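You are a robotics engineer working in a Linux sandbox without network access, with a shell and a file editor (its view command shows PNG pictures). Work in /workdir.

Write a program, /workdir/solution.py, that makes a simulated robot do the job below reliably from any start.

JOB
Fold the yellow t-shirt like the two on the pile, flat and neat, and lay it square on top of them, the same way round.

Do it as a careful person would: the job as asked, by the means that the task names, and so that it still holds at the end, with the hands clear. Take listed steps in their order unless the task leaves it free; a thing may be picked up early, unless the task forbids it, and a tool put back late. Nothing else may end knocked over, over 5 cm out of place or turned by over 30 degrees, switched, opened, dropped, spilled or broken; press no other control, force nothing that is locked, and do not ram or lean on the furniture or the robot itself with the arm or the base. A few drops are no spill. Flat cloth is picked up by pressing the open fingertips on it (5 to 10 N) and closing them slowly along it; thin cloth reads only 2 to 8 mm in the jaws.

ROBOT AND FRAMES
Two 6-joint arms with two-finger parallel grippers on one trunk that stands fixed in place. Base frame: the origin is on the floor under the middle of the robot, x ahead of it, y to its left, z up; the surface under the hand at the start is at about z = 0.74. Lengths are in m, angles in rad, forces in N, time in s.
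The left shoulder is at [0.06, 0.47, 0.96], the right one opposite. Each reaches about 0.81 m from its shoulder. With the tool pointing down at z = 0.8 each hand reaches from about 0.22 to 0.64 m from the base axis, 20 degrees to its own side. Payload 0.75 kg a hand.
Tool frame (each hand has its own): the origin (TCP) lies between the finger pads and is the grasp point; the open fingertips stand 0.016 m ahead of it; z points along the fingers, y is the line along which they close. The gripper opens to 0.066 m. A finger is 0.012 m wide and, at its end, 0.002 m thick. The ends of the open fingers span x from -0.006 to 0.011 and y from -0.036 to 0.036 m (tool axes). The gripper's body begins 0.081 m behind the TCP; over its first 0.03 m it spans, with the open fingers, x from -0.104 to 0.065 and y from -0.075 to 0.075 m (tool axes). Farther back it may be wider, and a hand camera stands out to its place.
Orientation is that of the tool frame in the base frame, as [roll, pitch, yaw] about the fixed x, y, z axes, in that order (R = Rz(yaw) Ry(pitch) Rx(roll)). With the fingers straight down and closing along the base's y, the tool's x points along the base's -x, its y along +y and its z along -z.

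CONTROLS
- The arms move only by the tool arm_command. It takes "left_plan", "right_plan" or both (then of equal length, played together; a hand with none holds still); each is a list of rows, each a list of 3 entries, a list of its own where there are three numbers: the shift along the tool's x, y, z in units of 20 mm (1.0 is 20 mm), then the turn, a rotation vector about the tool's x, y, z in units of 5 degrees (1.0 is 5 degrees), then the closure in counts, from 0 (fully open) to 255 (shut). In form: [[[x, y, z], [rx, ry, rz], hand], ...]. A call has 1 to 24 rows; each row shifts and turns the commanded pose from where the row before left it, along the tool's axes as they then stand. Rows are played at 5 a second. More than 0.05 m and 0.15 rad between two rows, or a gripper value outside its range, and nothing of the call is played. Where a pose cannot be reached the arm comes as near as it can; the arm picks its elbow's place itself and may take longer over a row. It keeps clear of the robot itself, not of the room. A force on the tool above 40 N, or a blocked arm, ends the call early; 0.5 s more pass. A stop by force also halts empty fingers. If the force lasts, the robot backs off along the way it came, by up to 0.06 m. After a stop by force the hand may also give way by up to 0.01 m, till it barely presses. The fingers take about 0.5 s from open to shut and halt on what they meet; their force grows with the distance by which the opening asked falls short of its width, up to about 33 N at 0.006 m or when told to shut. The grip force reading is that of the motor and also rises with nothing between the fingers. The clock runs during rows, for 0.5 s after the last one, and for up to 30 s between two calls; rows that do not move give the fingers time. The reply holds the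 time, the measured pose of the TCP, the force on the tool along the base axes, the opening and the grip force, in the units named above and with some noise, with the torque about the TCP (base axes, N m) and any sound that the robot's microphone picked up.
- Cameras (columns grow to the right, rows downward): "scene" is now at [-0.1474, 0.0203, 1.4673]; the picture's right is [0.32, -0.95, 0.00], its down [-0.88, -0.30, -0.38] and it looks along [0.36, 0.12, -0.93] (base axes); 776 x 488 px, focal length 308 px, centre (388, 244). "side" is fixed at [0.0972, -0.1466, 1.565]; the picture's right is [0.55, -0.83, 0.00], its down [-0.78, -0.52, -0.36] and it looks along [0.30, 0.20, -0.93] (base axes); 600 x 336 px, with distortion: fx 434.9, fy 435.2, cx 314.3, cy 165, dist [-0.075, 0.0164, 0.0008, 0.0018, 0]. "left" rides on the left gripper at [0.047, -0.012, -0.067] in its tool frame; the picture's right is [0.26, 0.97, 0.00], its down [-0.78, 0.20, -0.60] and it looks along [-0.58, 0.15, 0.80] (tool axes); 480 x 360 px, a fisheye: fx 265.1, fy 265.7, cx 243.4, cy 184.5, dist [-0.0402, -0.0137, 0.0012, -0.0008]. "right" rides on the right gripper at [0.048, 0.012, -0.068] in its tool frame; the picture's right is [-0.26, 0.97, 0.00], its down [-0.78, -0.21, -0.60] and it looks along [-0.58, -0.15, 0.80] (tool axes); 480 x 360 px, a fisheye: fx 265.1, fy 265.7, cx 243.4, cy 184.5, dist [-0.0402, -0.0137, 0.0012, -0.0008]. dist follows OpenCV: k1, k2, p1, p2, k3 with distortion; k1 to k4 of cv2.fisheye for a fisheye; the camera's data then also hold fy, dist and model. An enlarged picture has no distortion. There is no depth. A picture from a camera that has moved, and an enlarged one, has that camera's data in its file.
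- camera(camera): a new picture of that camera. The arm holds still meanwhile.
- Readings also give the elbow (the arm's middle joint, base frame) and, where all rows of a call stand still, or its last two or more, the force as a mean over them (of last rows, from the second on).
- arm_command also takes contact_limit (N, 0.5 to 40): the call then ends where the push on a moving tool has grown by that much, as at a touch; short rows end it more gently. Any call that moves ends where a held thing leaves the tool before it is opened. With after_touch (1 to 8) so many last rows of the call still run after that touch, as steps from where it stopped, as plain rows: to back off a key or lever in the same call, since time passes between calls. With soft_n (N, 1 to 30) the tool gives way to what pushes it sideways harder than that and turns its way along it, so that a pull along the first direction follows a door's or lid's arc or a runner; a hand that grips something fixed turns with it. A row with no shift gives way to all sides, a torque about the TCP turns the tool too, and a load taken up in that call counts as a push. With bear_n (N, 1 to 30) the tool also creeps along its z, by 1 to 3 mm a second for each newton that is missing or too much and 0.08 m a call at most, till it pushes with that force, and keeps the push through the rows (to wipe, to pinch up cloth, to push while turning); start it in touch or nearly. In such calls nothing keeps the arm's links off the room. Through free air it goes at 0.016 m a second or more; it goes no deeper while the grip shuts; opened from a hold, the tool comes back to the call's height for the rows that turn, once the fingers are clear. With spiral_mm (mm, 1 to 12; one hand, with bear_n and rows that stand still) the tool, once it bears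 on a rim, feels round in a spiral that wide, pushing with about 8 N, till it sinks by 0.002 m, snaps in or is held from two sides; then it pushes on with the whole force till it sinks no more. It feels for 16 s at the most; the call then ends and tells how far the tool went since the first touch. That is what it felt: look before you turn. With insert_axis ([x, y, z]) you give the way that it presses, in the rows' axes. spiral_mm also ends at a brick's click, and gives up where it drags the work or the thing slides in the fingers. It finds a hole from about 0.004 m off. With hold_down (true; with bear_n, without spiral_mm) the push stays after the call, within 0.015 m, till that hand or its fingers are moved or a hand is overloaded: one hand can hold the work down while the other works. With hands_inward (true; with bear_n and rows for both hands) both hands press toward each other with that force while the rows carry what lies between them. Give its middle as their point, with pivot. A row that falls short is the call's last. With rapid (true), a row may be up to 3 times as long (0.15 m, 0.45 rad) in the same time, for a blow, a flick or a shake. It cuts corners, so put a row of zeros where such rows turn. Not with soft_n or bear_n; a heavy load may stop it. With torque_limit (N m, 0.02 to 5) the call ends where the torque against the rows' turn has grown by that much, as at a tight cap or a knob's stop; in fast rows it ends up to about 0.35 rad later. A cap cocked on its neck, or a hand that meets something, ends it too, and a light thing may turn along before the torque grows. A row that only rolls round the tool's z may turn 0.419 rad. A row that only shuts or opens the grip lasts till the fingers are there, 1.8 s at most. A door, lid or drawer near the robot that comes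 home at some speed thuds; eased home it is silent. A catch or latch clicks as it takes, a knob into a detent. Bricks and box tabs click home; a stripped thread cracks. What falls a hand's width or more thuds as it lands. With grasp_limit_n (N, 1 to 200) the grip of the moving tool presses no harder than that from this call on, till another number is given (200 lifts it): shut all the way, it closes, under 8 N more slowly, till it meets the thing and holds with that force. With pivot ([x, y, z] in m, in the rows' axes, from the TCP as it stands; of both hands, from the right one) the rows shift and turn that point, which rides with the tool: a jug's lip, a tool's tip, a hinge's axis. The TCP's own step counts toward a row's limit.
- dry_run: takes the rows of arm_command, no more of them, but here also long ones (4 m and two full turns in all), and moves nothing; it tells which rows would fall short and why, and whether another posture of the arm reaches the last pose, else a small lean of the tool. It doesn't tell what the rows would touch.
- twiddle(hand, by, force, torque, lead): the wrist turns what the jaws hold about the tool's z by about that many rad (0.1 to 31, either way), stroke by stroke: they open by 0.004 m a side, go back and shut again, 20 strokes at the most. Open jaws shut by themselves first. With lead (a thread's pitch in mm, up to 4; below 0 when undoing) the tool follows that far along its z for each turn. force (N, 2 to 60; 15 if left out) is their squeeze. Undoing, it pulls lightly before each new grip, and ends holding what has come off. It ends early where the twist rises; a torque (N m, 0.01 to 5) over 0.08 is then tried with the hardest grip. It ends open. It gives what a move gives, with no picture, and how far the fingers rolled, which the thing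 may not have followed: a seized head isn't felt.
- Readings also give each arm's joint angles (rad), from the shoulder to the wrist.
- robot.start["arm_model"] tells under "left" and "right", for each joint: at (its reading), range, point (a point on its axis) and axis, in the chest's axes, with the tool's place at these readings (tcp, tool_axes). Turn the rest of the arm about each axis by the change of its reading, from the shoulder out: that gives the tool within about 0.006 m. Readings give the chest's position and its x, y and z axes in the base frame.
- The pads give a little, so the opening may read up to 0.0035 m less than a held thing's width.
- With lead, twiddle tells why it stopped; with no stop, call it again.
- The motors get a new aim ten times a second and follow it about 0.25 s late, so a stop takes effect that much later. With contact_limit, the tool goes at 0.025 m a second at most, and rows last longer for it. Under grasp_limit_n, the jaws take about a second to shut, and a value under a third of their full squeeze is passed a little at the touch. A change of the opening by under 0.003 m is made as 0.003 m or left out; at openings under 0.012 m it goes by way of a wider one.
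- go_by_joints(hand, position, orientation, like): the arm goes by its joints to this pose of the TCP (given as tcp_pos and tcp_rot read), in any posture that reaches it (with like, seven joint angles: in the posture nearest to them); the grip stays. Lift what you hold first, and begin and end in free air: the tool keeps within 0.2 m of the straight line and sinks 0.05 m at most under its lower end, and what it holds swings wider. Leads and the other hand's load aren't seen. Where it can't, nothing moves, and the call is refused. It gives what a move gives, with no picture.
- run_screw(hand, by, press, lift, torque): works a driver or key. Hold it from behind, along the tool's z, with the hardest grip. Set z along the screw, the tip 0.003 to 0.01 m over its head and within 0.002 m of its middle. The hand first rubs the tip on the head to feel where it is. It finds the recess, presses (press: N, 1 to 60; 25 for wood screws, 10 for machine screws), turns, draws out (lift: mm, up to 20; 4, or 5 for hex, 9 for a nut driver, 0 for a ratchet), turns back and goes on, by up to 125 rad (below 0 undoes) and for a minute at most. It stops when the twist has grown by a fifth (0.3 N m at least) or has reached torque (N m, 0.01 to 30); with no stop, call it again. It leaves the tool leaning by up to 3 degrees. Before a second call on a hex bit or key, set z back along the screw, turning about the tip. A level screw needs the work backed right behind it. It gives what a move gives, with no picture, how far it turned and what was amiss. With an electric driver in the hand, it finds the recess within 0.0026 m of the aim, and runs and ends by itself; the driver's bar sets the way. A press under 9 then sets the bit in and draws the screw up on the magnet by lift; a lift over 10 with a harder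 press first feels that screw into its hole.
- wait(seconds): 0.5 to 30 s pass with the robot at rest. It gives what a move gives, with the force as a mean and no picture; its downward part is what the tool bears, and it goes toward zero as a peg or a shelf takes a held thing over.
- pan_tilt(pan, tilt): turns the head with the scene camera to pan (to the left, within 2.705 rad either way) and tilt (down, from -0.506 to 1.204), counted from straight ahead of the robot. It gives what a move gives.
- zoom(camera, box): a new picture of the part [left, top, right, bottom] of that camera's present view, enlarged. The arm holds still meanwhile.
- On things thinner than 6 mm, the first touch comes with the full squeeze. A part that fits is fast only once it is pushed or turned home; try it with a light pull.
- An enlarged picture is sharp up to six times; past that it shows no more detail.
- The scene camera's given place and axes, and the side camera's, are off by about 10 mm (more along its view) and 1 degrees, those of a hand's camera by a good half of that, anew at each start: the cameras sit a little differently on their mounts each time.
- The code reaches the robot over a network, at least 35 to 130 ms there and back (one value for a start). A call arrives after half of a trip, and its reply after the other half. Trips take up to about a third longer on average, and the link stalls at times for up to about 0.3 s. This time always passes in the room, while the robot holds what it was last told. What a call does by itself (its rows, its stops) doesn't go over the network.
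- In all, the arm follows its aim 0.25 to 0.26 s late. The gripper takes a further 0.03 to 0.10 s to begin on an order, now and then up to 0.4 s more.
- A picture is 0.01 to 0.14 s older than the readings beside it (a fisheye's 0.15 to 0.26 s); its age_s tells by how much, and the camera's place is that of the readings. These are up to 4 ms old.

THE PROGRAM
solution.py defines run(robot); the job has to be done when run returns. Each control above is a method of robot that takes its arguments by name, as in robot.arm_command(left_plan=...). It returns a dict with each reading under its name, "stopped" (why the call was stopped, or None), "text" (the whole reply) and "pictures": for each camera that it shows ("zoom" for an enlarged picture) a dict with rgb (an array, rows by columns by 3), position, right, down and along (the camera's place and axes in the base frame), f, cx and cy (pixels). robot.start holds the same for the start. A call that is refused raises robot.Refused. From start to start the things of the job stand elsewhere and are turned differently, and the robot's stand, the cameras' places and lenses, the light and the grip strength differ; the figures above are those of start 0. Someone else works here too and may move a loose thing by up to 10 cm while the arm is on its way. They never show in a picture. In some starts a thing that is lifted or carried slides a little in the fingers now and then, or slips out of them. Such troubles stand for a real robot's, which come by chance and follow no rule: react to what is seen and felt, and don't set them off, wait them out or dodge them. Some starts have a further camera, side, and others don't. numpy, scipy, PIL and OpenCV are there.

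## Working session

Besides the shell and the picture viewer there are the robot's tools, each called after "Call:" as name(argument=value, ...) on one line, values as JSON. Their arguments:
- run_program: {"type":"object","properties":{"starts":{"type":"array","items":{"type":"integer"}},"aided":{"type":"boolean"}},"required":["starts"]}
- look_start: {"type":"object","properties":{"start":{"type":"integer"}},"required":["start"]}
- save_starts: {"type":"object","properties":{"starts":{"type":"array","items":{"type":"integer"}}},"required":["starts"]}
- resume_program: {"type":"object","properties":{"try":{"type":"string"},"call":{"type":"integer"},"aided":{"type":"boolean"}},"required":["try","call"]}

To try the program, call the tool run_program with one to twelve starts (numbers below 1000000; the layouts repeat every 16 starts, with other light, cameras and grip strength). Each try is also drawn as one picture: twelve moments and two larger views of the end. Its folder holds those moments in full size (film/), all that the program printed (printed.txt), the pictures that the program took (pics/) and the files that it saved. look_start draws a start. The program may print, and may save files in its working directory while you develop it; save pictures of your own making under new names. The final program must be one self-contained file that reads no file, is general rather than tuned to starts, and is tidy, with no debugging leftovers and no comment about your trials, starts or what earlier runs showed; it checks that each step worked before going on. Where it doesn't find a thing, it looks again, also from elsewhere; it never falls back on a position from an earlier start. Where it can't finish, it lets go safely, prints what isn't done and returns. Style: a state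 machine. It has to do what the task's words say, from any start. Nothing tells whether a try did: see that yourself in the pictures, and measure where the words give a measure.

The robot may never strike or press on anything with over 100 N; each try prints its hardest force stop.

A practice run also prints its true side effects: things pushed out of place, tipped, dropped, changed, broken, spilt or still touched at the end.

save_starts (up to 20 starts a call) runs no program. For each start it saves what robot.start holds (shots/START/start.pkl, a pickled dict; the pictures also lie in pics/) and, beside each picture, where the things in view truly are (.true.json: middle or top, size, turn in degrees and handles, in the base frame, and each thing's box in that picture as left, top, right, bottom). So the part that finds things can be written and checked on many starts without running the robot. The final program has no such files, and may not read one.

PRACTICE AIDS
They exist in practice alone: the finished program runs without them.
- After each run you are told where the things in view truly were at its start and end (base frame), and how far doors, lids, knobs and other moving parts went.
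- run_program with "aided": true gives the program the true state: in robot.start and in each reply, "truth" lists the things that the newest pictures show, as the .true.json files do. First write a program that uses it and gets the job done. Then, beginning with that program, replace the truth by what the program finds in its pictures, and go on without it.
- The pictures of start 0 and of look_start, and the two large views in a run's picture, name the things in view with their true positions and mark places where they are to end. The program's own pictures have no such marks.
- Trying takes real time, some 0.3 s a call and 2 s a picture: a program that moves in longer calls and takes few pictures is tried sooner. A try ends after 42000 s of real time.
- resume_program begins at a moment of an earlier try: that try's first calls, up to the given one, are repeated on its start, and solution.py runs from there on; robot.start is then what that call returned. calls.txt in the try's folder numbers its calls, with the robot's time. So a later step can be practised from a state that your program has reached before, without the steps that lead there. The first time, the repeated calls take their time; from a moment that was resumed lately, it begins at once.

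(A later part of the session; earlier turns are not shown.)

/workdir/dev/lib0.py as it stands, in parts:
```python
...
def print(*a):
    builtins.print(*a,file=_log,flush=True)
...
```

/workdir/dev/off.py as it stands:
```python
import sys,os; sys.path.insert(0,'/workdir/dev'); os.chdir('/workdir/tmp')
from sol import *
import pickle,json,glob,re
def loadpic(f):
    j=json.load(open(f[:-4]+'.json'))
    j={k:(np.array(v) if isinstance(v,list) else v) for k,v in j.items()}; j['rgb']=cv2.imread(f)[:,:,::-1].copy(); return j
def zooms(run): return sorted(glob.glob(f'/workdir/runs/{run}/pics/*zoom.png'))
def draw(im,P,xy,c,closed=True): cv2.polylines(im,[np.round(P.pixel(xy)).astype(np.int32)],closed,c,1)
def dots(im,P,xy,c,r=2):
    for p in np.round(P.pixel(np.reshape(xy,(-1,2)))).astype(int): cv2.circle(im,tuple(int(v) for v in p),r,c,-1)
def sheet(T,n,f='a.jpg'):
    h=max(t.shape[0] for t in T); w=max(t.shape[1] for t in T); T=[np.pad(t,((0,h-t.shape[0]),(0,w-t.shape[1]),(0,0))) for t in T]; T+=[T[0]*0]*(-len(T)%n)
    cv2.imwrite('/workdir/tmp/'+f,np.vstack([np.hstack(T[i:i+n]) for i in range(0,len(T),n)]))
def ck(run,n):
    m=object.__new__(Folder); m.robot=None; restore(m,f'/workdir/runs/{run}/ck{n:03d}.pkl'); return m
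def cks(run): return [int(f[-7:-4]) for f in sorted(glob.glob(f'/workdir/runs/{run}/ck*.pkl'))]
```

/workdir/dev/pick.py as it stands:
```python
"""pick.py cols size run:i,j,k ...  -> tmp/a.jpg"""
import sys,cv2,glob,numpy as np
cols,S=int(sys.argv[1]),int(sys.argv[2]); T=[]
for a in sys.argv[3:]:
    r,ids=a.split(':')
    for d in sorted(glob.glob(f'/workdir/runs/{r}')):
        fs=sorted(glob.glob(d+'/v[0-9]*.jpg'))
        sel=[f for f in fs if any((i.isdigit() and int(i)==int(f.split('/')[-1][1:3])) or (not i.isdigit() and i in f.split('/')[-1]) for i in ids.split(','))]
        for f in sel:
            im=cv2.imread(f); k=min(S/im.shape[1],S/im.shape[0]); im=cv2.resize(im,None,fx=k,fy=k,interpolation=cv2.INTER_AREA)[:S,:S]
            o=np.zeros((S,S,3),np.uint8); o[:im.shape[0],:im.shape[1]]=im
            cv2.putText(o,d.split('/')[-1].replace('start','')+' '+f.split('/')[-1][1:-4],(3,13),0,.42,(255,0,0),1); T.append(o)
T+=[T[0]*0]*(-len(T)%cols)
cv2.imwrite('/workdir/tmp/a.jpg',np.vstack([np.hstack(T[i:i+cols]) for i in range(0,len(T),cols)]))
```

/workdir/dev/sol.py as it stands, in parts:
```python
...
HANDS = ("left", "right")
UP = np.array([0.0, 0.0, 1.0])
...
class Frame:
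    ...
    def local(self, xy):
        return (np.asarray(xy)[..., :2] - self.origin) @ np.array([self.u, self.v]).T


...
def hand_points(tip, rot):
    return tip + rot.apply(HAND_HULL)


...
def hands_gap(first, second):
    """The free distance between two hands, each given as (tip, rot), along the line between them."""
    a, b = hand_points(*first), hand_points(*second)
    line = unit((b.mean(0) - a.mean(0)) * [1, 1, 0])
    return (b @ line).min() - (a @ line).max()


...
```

View /workdir/tmp/a.jpg

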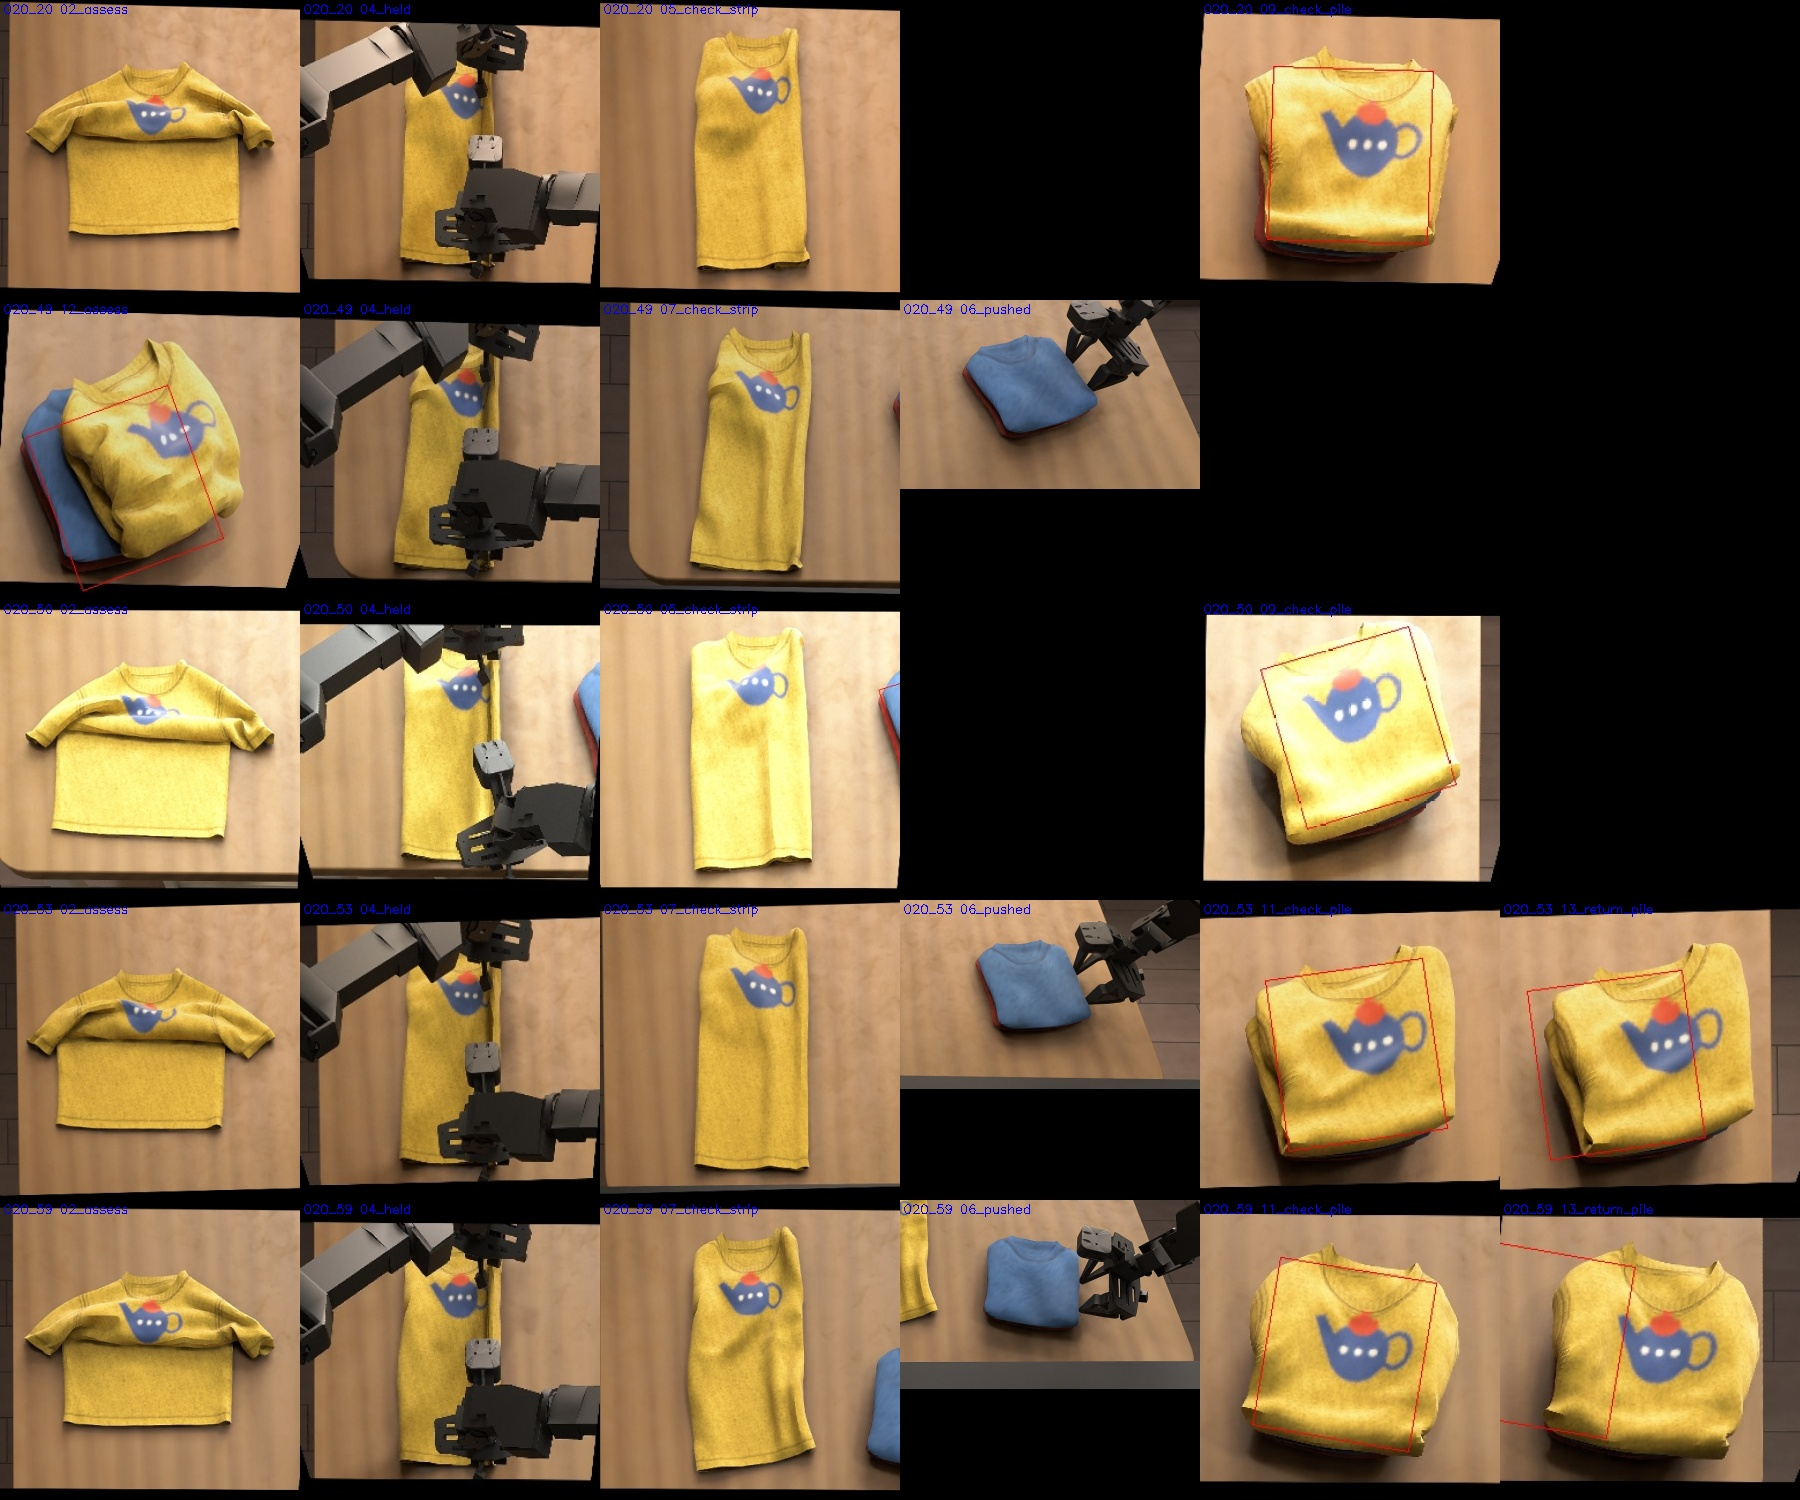

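```bash
cd /workdir
grep -A12 "STATE lay_on_pile" runs/020_start49/log.txt | cut -c1-420; grep -B3 -A3 "STATE fetch_pile" runs/020_start49/log.txt | cut -c1-250 | tail -4; echo ---60; grep -A9 "STATE open_heap\|STATE hang_by_crease" runs/020_start60/log.txt | grep -v "truth\|pile" | cut -c1-330; echo ---55; grep -A7 "STATE open_heap\|STATE hang_by_hem call=32" runs/020_start55/log.txt | grep -v "truth\|pile\|TEXT" | cut -c1-330;  echo ---45; grep -A6 "STATE open_heap call=12" runs/020_start45/log.txt | cut -c1-330
python3 dev/pick.py 5 340 020_start45:0,1,4 020_start60:0,1,3 020_start55:1,2 020_start49:over,packet
```

```text
STATE lay_on_pile call=60 t=81.6 real=1496
  . t=83.3 real=1545 n=5 l:[0.448 0.171 0.996] lag[ -3  -1 -14] F[ 1 -1 -5] o=6.5 r:[0.442 0.058 0.989] lag[ -2   0 -21] F[ 2  1 -5] o=6.5
  . t=86.4 real=1636 n=12 l:[ 0.564 -0.125  1.004] lag[-2 -1 -1] F[-6  5  1] o=6.1 r:[ 0.609 -0.243  1.003] lag[-1  1 -2] F[-22  -3  -5] o=6.5
  . t=90.6 real=1743 n=16 l:[ 0.407 -0.187  0.84 ] lag[16  1 32] F[-2  3  0] o=6.1 r:[ 0.442 -0.299  0.813] lag[8 8 5] F[-9 -2  2] o=6.5
   TEXT ['time_s: 90.6', "left joints allow a turn about the tool's z of: [2.793, -3.142]", "right joints allow a turn about the tool's z of: [5.236, -0.698]", 'stops so far: 1, the hardest at 40 N', 'stopped in row 16 (left hand): the force on the tool passed its limit at 40 N (the readings are from after the stop); the commanded pose is now the measured one']
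   FAILED stopped in row 16 (left hand): the force on the tool passed its limit at 40 N (the readings are from after the stop); the commanded pose is now the measured one
STATE recover call=65 t=90.6 real=1743
  . t=92.0 real=1802 n=3 l:[ 0.403 -0.194  0.79 ] lag[-4 -6 10] F[ 1 -4  4] o=32.1 r:[ 0.45  -0.309  0.794] lag[  9 -10  14] F[-8 -8 20] o=31.2
STATE assess call=66 t=92.0 real=1802
  . t=96.3 real=1841 n=18 l:[0.239 0.5   1.   ] lag[ -1   0 -10] F[-4 -2 -5] o=31.9 r:[ 0.241 -0.498  1.008] lag[ 1  2 -2] F[ 0  0 -5] o=32.5
   piles []
   truth look [[0.516, -0.16, 0.791], [0.584, -0.297, 0.75], [0.523, -0.193, 0.792], [0.476, -0.221, 0.79]] [0.563, -0.199, 0.783] open 0.28 top 0.828 corners [[0.369, -0.214], [0.442, -0.341], [0.6, -0.281], [0.503, -0.14]]
   FAILED the pile is not in view
STATE fetch_pile call=48 t=61.7 real=1329
  . t=65.9 real=1343 n=15 r:[ 0.544 -0.452  0.763] lag[0 3 3] F[1 0 4] o=59.7
  . t=68.9 real=1352 n=12 r:[ 0.502 -0.307  0.747] lag[0 4 0] F[11  1  0] o=59.7
  . t=71.6 real=1361 n=9 r:[ 0.515 -0.357  0.932] lag[ 0  2 -8] F[12  0 -1] o=59.7
---60
STATE open_heap call=12 t=11.4 real=33
   pinch left meet [0.399 0.109] place [0.393 0.109] cost 0.28 fingers [ 0.006 -0.295 -0.955] y [1.   0.02 0.  ] right meet [ 0.44  -0.091] place [ 0.446 -0.093] cost 0.18 fingers [ 0.11   0.274 -0.955] y [-0.928  0.372  0.   ]
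  . t=15.0 real=43 n=12 l:[0.392 0.11  0.788] lag[-1  1  3] F[-6  5  2] o=46.1 r:[ 0.445 -0.095  0.787] lag[-1 -2  2] F[-8 -7  3] o=46.1
  . t=16.3 real=75 n=3 l:[0.394 0.107 0.745] lag[ 1 -1  7] F[-6  6  8] o=46.1 r:[ 0.45  -0.09   0.749] lag[ 3  1 11] F[-8 -7 12] o=46.1
  . t=18.7 real=167 n=9 l:[0.395 0.108 0.76 ] lag[ -5   0 -10] F[ 3 -5 -6] o=5.4 r:[ 0.441 -0.091  0.76 ] lag[  0  -2 -10] F[10  9 -7] o=0.0
   FAILED the right hand holds no cloth
STATE recover call=16 t=18.7 real=167
  . t=19.7 real=221 n=1 r:[ 0.44  -0.091  0.76 ] lag[ -1  -2 -10] F[ 9  8 -7] o=32.0
  . t=22.9 real=370 n=13 r:[ 0.239 -0.499  1.005] lag[-1  1 -5] F[ 1  0 -4] o=32.0
  . t=24.1 real=404 n=2 l:[0.394 0.109 0.77 ] lag[ -5   1 -10] F[ 2 -3 -6] o=32.3
--
STATE open_heap call=23 t=27.1 real=435
   pinch left meet [0.394 0.111] place [0.388 0.111] cost 0.29 fingers [-0.001 -0.296 -0.955] y [ 1.    -0.004 -0.   ] right meet [ 0.449 -0.084] place [ 0.455 -0.086] cost 0.18 fingers [ 0.114  0.273 -0.955] y [-0.923  0.386  0.   ]
  . t=30.6 real=442 n=12 l:[0.387 0.112 0.788] lag[-2  1  3] F[-6  6  2] o=46.4 r:[ 0.454 -0.087  0.787] lag[-1 -1  2] F[-6 -6  3] o=46.1
  . t=32.0 real=467 n=3 l:[0.389 0.109 0.744] lag[ 0 -1  6] F[-7  6  7] o=46.4 r:[ 0.459 -0.082  0.75 ] lag[ 3  3 12] F[-8 -6 15] o=46.1
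  . t=34.4 real=538 n=9 l:[0.393 0.11  0.761] lag[-3  0 -9] F[ 5 -6 -7] o=5.4 r:[ 0.449 -0.084  0.758] lag[ -1  -1 -12] F[ 8  7 -7] o=1.9
STATE spread call=27 t=34.4 real=538
   spot [0.53 0.12] [1. 0.]
  . t=35.8 real=573 n=3 l:[0.392 0.112 0.858] lag[ -3   1 -12] F[ 2 -1 -6] o=5.4 r:[ 0.448 -0.085  0.855] lag[ -2  -2 -15] F[ 2  2 -5] o=1.9
  . t=37.5 real=617 n=6 l:[0.281 0.237 1.039] lag[ 1 -3 -1] F[ 6 -5  1] o=5.4 r:[0.281 0.001 1.027] lag[  1   1 -13] F[ 2  3 -4] o=1.9
  . t=38.3 real=633 n=1 l:[0.279 0.24  1.074] lag[-1  0 -6] F[ 2 -1 -5] o=5.4 r:[ 0.28  -0.001  1.08 ] lag[ 0 -1  0] F[ -6 -11  -5] o=1.9
--
STATE hang_by_crease call=42 t=50.5 real=1025
   option 1 left 1.06 0.00 [0.65 0.12] [-1.  0.]
   pinch left meet [0.576 0.05 ] place [0.578 0.055] cost 0.46 fingers [ 0.451 -0.162 -0.878] y [0.337 0.942 0.   ] right meet [0.352 0.077] place [0.351 0.083] cost 0.61 fingers [ 0.474  0.075 -0.878] y [-0.156  0.988  0.   ]
  . t=54.6 real=1033 n=14 l:[0.576 0.055 0.785] lag[-2  0  0] F[-12  11   3] o=42.6 r:[0.35  0.081 0.786] lag[ 0 -2  1] F[ -5 -15   2] o=41.9
  . t=55.9 real=1064 n=3 l:[0.579 0.053 0.745] lag[ 0 -3  7] F[-10   9   8] o=42.6 r:[0.354 0.087 0.749] lag[ 3  3 11] F[ -6 -11  10] o=41.3
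  . t=58.3 real=1143 n=9 l:[0.576 0.053 0.753] lag[ -2   3 -17] F[ 15 -12  -6] o=3.2 r:[0.352 0.075 0.754] lag[  0  -3 -16] F[ 6 18 -7] o=0.0
   FAILED the right hand holds no cloth
STATE recover call=46 t=58.3 real=1143
  . t=59.3 real=1166 n=1 r:[0.351 0.074 0.754] lag[ -1  -5 -16] F[ 2  3 -5] o=32.0
  . t=60.0 real=1186 n=15 r:[0.35  0.073 0.78 ] lag[ 110  573 -230] F[ 1  6 -7] o=32.0
---55
STATE open_heap call=12 t=11.8 real=42
   pinch left meet [ 0.341 -0.101] place [ 0.335 -0.103] cost 0.08 fingers [ 0.098 -0.377 -0.921] y [0.968 0.251 0.   ] right meet [ 0.47  -0.266] place [ 0.476 -0.267] cost 0.35 fingers [ 0.04   0.293 -0.955] y [-0.991  0.137  0.   ]
  . t=16.1 real=52 n=15 l:[ 0.334 -0.104  0.788] lag[-2 -1  3] F[-6 12  2] o=46.0 r:[ 0.475 -0.266  0.787] lag[-1  1  2] F[-4 -1  4] o=46.0
  . t=17.4 real=86 n=3 l:[ 0.334 -0.104  0.742] lag[-2 -2  4] F[-6 10  4] o=46.0 r:[ 0.477 -0.264  0.745] lag[0 4 7] F[-2 -2 11] o=46.9
  . t=19.2 real=169 n=9 l:[ 0.338 -0.104  0.737] lag[ -4  -3 -33] F[ 0  0 -1] o=16.9 r:[ 0.47  -0.263  0.744] lag[ -1   4 -26] F[-4 -2  2] o=27.4
  . t=20.8 real=252 n=2 l:[ 0.34  -0.1    0.759] lag[ -3   1 -11] F[  8 -16  -7] o=2.7 r:[ 0.468 -0.267  0.761] lag[-3  0 -9] F[ 2  1 -6] o=1.5
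STATE spread call=17 t=20.8 real=252
--
STATE hang_by_hem call=32 t=37.2 real=655
   pinch left meet [0.372 0.124] place [0.352 0.12 ] cost 0.23 fingers [ 0.152 -0.271 -0.951] y [0.973 0.211 0.095] right meet [ 0.361 -0.13 ] place [ 0.342 -0.125] cost 0.20 fingers [ 0.174  0.257 -0.951] y [-0.952  0.29  -0.095]
  . t=40.6 real=662 n=11 l:[0.35  0.12  0.788] lag[-2 -1  3] F[-4  4  3] o=39.7 r:[ 0.344 -0.131  0.792] lag[ 2 -7  7] F[-4 -5  3] o=39.5
  . t=41.9 real=680 n=3 l:[0.352 0.12  0.744] lag[-2 -1  4] F[-4  4  5] o=39.7 r:[ 0.344 -0.128  0.746] lag[ 3 -8  6] F[ -9 -12  14] o=39.7
  . t=43.4 real=721 n=9 l:[0.353 0.119 0.739] lag[-20  -5 -31] F[-1  2 -1] o=23.9 r:[ 0.343 -0.127  0.745] lag[-18  -2 -25] F[0 0 5] o=35.5
  . t=44.4 real=759 n=2 l:[0.369 0.128 0.761] lag[-4  4 -9] F[-1  1 -6] o=0.0 r:[ 0.354 -0.129  0.759] lag[ -6  -4 -11] F[-1 -1 -8] o=0.0
   FAILED the left hand holds no cloth
---45
STATE open_heap call=12 t=11.0 real=32
   pinch left meet [0.298 0.119] place [0.292 0.117] cost 0.18 fingers [ 0.062 -0.289 -0.955] y [ 0.978  0.21  -0.   ] right meet [ 0.379 -0.073] place [ 0.385 -0.074] cost 0.20 fingers [ 0.062  0.289 -0.955] y [-0.978  0.21   0.   ]
  . t=14.4 real=42 n=12 l:[0.294 0.117 0.788] lag[ 2 -1  3] F[-3  3  3] o=46.1 r:[ 0.385 -0.077  0.785] lag[ 0 -3  0] F[-6 -7  3] o=46.1
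  . t=15.7 real=83 n=3 l:[0.296 0.113 0.744] lag[ 5 -4  6] F[ 2 -2  6] o=46.1 r:[ 0.388 -0.073  0.745] lag[ 3 -1  7] F[-6 -6 10] o=46.1
  . t=18.0 real=205 n=9 l:[0.295 0.12  0.764] lag[-2  1 -6] F[ 1 -3 -6] o=3.8 r:[ 0.378 -0.072  0.76 ] lag[ -1  -1 -10] F[ 6  7 -8] o=2.3
STATE spread call=16 t=18.0 real=205
   spot [0.53 0.12] [1. 0.]
```

View /workdir/tmp/a.jpg

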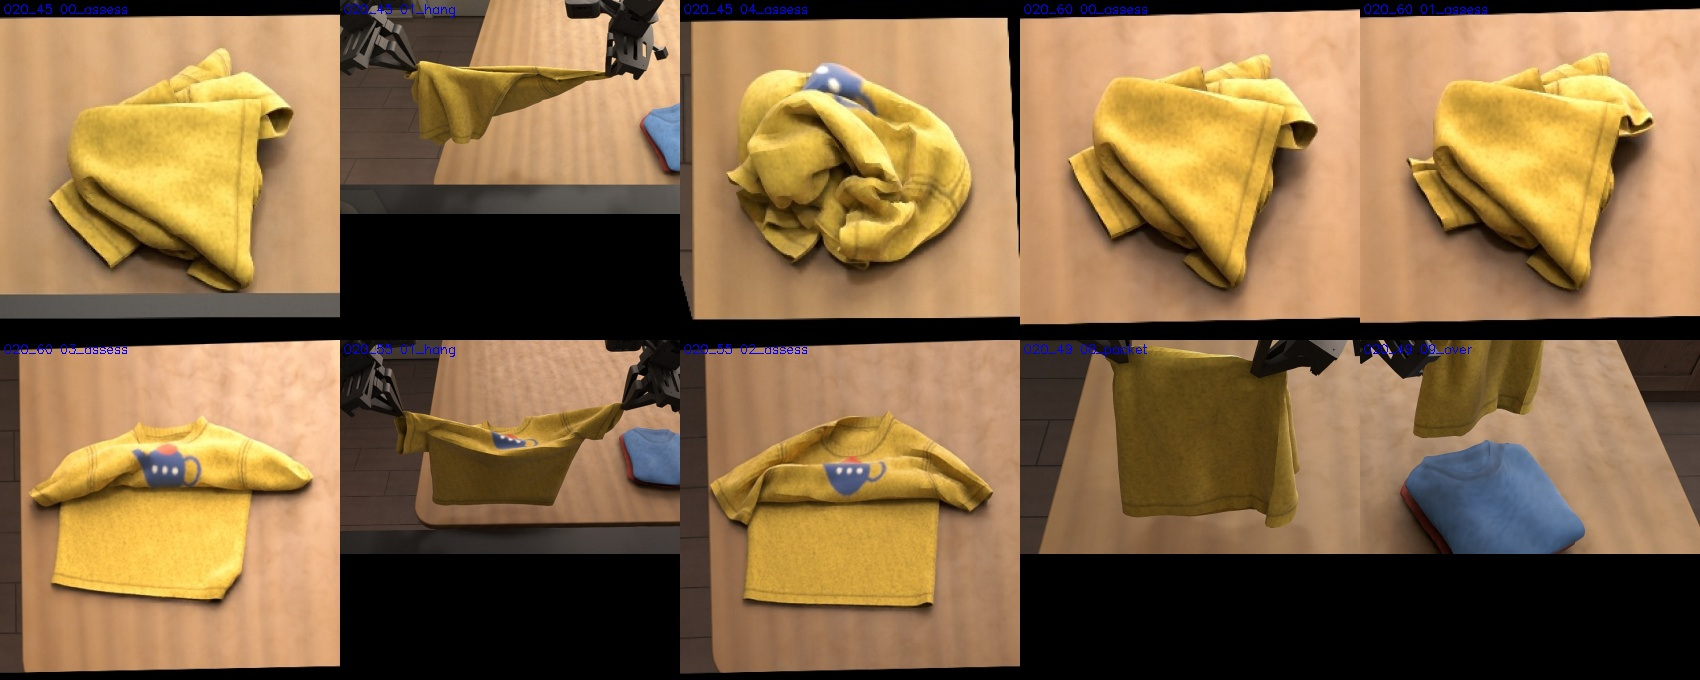

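```bash
cd /workdir; ls runs/020_start49/film; grep "TEXT" runs/020_start49/log.txt | cut -c300-; sed -n 62,68p runs/020_start49/calls.txt | cut -c1-300; python3 - <<'E'
import sys; sys.path.insert(0,'/workdir/dev')
from off import *
m=ck('020_start49',65); print(m.pile.frame.origin,m.pile.frame.v)
for h in HANDS:
    w=m.arms.aim[h]; H=hand_points(w.tip,w.rot); print(h,w.tip,w.rot.apply(UP),w.rot.apply([0,1,0]),'lowest',H[H[:,2].argsort()[:3]], m.pile.frame.local(H[H[:,2].argsort()[:3]]))
print(hands_gap(*[m.arms.aim[h][:2] for h in HANDS]))
fs=sorted(glob.glob('/workdir/runs/020_start49/film/*.png'))[8:11]
sheet([cv2.resize(cv2.imread(f),None,fx=.7,fy=.7) for f in fs],3)
E
```

```text
00_0s.png
01_12s.png
02_17s.png
03_28s.png
04_41s.png
05_46s.png
06_58s.png
07_66s.png
08_78s.png
09_91s.png
10_96s.png
11_107s.png
om after the stop); the commanded pose is now the measured one']
62 83.4 s zoom
63 86.4 s arm_command
64 86.5 s zoom
65 90.6 s arm_command
66 92.0 s arm_command
67 96.3 s arm_command
68 96.5 s zoom
[ 0.48  -0.223] [-0.94  -0.342]
left [ 0.407 -0.187  0.84 ] [ 0.291 -0.605 -0.741] [0.926 0.374 0.058] lowest [[ 0.351 -0.105  0.853]
 [ 0.388 -0.09   0.856]
 [ 0.363 -0.162  0.856]] [[-0.155  0.081]
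 [-0.157  0.041]
 [-0.098  0.089]]
right [ 0.442 -0.299  0.813] [-0.235  0.616 -0.752] [-0.937 -0.348  0.008] lowest [[ 0.494 -0.384  0.828]
 [ 0.457 -0.398  0.829]
 [ 0.484 -0.326  0.831]] [[0.156 0.041]
 [0.156 0.081]
 [0.098 0.031]]
0.0690010334625974
```

View /workdir/tmp/a.jpg

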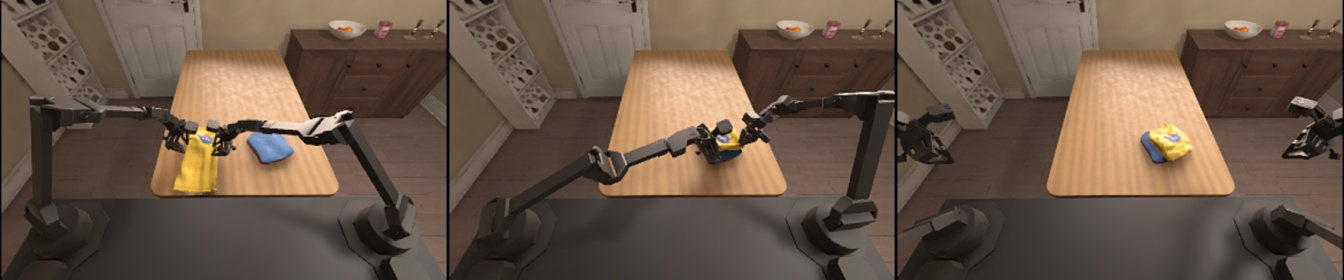

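```bash
cd /workdir; ls; ls dev dev/src; wc -l dev/src/*; cat dev/x_par.py dev/x_var.py dev/x_run.py dev/x_e.py dev/build.py
```

```text
dev
pics
runs
shots
solution.py
start0
tmp
dev:
__pycache__
build.py
film.py
last.sh
layouts.py
lib0.py
mock.py
off.py
pick.py
rows.py
show.sh
sol.py
src
src_012
src_013
src_019
stack.py
x_cal.py
x_e.py
x_par.py
x_run.py
x_var.py

dev/src:
a_base.py
b_camera.py
c_scene.py
d_shirt.py
e_plan.py
f_machine.py
z_debug.py
  264 dev/src/a_base.py
  107 dev/src/b_camera.py
  115 dev/src/c_scene.py
  167 dev/src/d_shirt.py
  185 dev/src/e_plan.py
  413 dev/src/f_machine.py
   78 dev/src/z_debug.py
 1329 total
STUDY=False; HALF_LENGTH=.197; CREASE_DEPTHS=(.028,.018); TAUT=.014; SIDE_DEPTH=.024; FOLD_WIDTH=.05; RIDGE_WIDTH=.042
CREASE_SPAN=.325; CREASE_MIDDLE=.208; CREASES=(.072,.08); EARLY=(0.,0.); HIGHER=(0.,0.); OUTWARD=0.
LAY_OPEN=[(-0.3,0.31),(-0.23,0.25),(0.05,0.125),(0.03,0.085),(-0.035,0.02)]
TUCK=[(0.043,0.34),(0.038,0.30),(-0.105,0.18),(-0.07,0.135),(0.015,0.05),(0.05,0.032),(0.068,0.02)]
STACK=[(-0.115,0.225),(-0.115,0.175),(-0.088,0.148),(0.042,0.05),(0.072,0.028)]
CREASE_SLACK=.5; FOLD_SLACK=.3
LIMIT=60; PILES=True
_B=dict(OUTWARD=1.5); _C=dict(CREASES=(.078,.08),HIGHER=(.008,0.))
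VARIANTS={49:{},53:_B,55:{},59:_C,60:_B,50:_C,20:{},54:_B,56:_C,45:{},47:_B,57:_C}
_checkpoint=checkpoint
def checkpoint(m,state):
    _checkpoint(m,state)
    if m.arms.reading['time_s']>LIMIT and state.__name__ in ('open_heap','hang_by_sleeves','hang_by_hem','hang_by_crease'): raise KeyboardInterrupt
def run(robot):
    globals().update(VARIANTS.get(start_no(),{}))
    try: Folder(Counted(robot)).run()
    except BaseException:
        import traceback; log(traceback.format_exc()[-900:])
STUDY=True
def run(robot):
    m,s=resumed(robot,'015_start9',44)
    go(m,s)
"""build.py final | dev [extra.py]  -> solution.py ;  lib -> dev/sol.py"""
import sys,glob,re
mode=sys.argv[1]
parts=[open(f).read() for f in sorted(glob.glob('/workdir/dev/src/[a-y]*.py'))]
src='\n\n'.join(parts)
if mode=='final':
    src=''.join(l for l in src.splitlines(True) if not l.rstrip().endswith('#D'))
else:
    src+='\n\n'+open('/workdir/dev/src/z_debug.py').read()
    for f in sys.argv[2:]: src+='\n\n'+open(f).read()
compile(src,'solution.py','exec')
open('/workdir/dev/sol.py' if mode=='lib' else '/workdir/solution.py','w').write(src)
```

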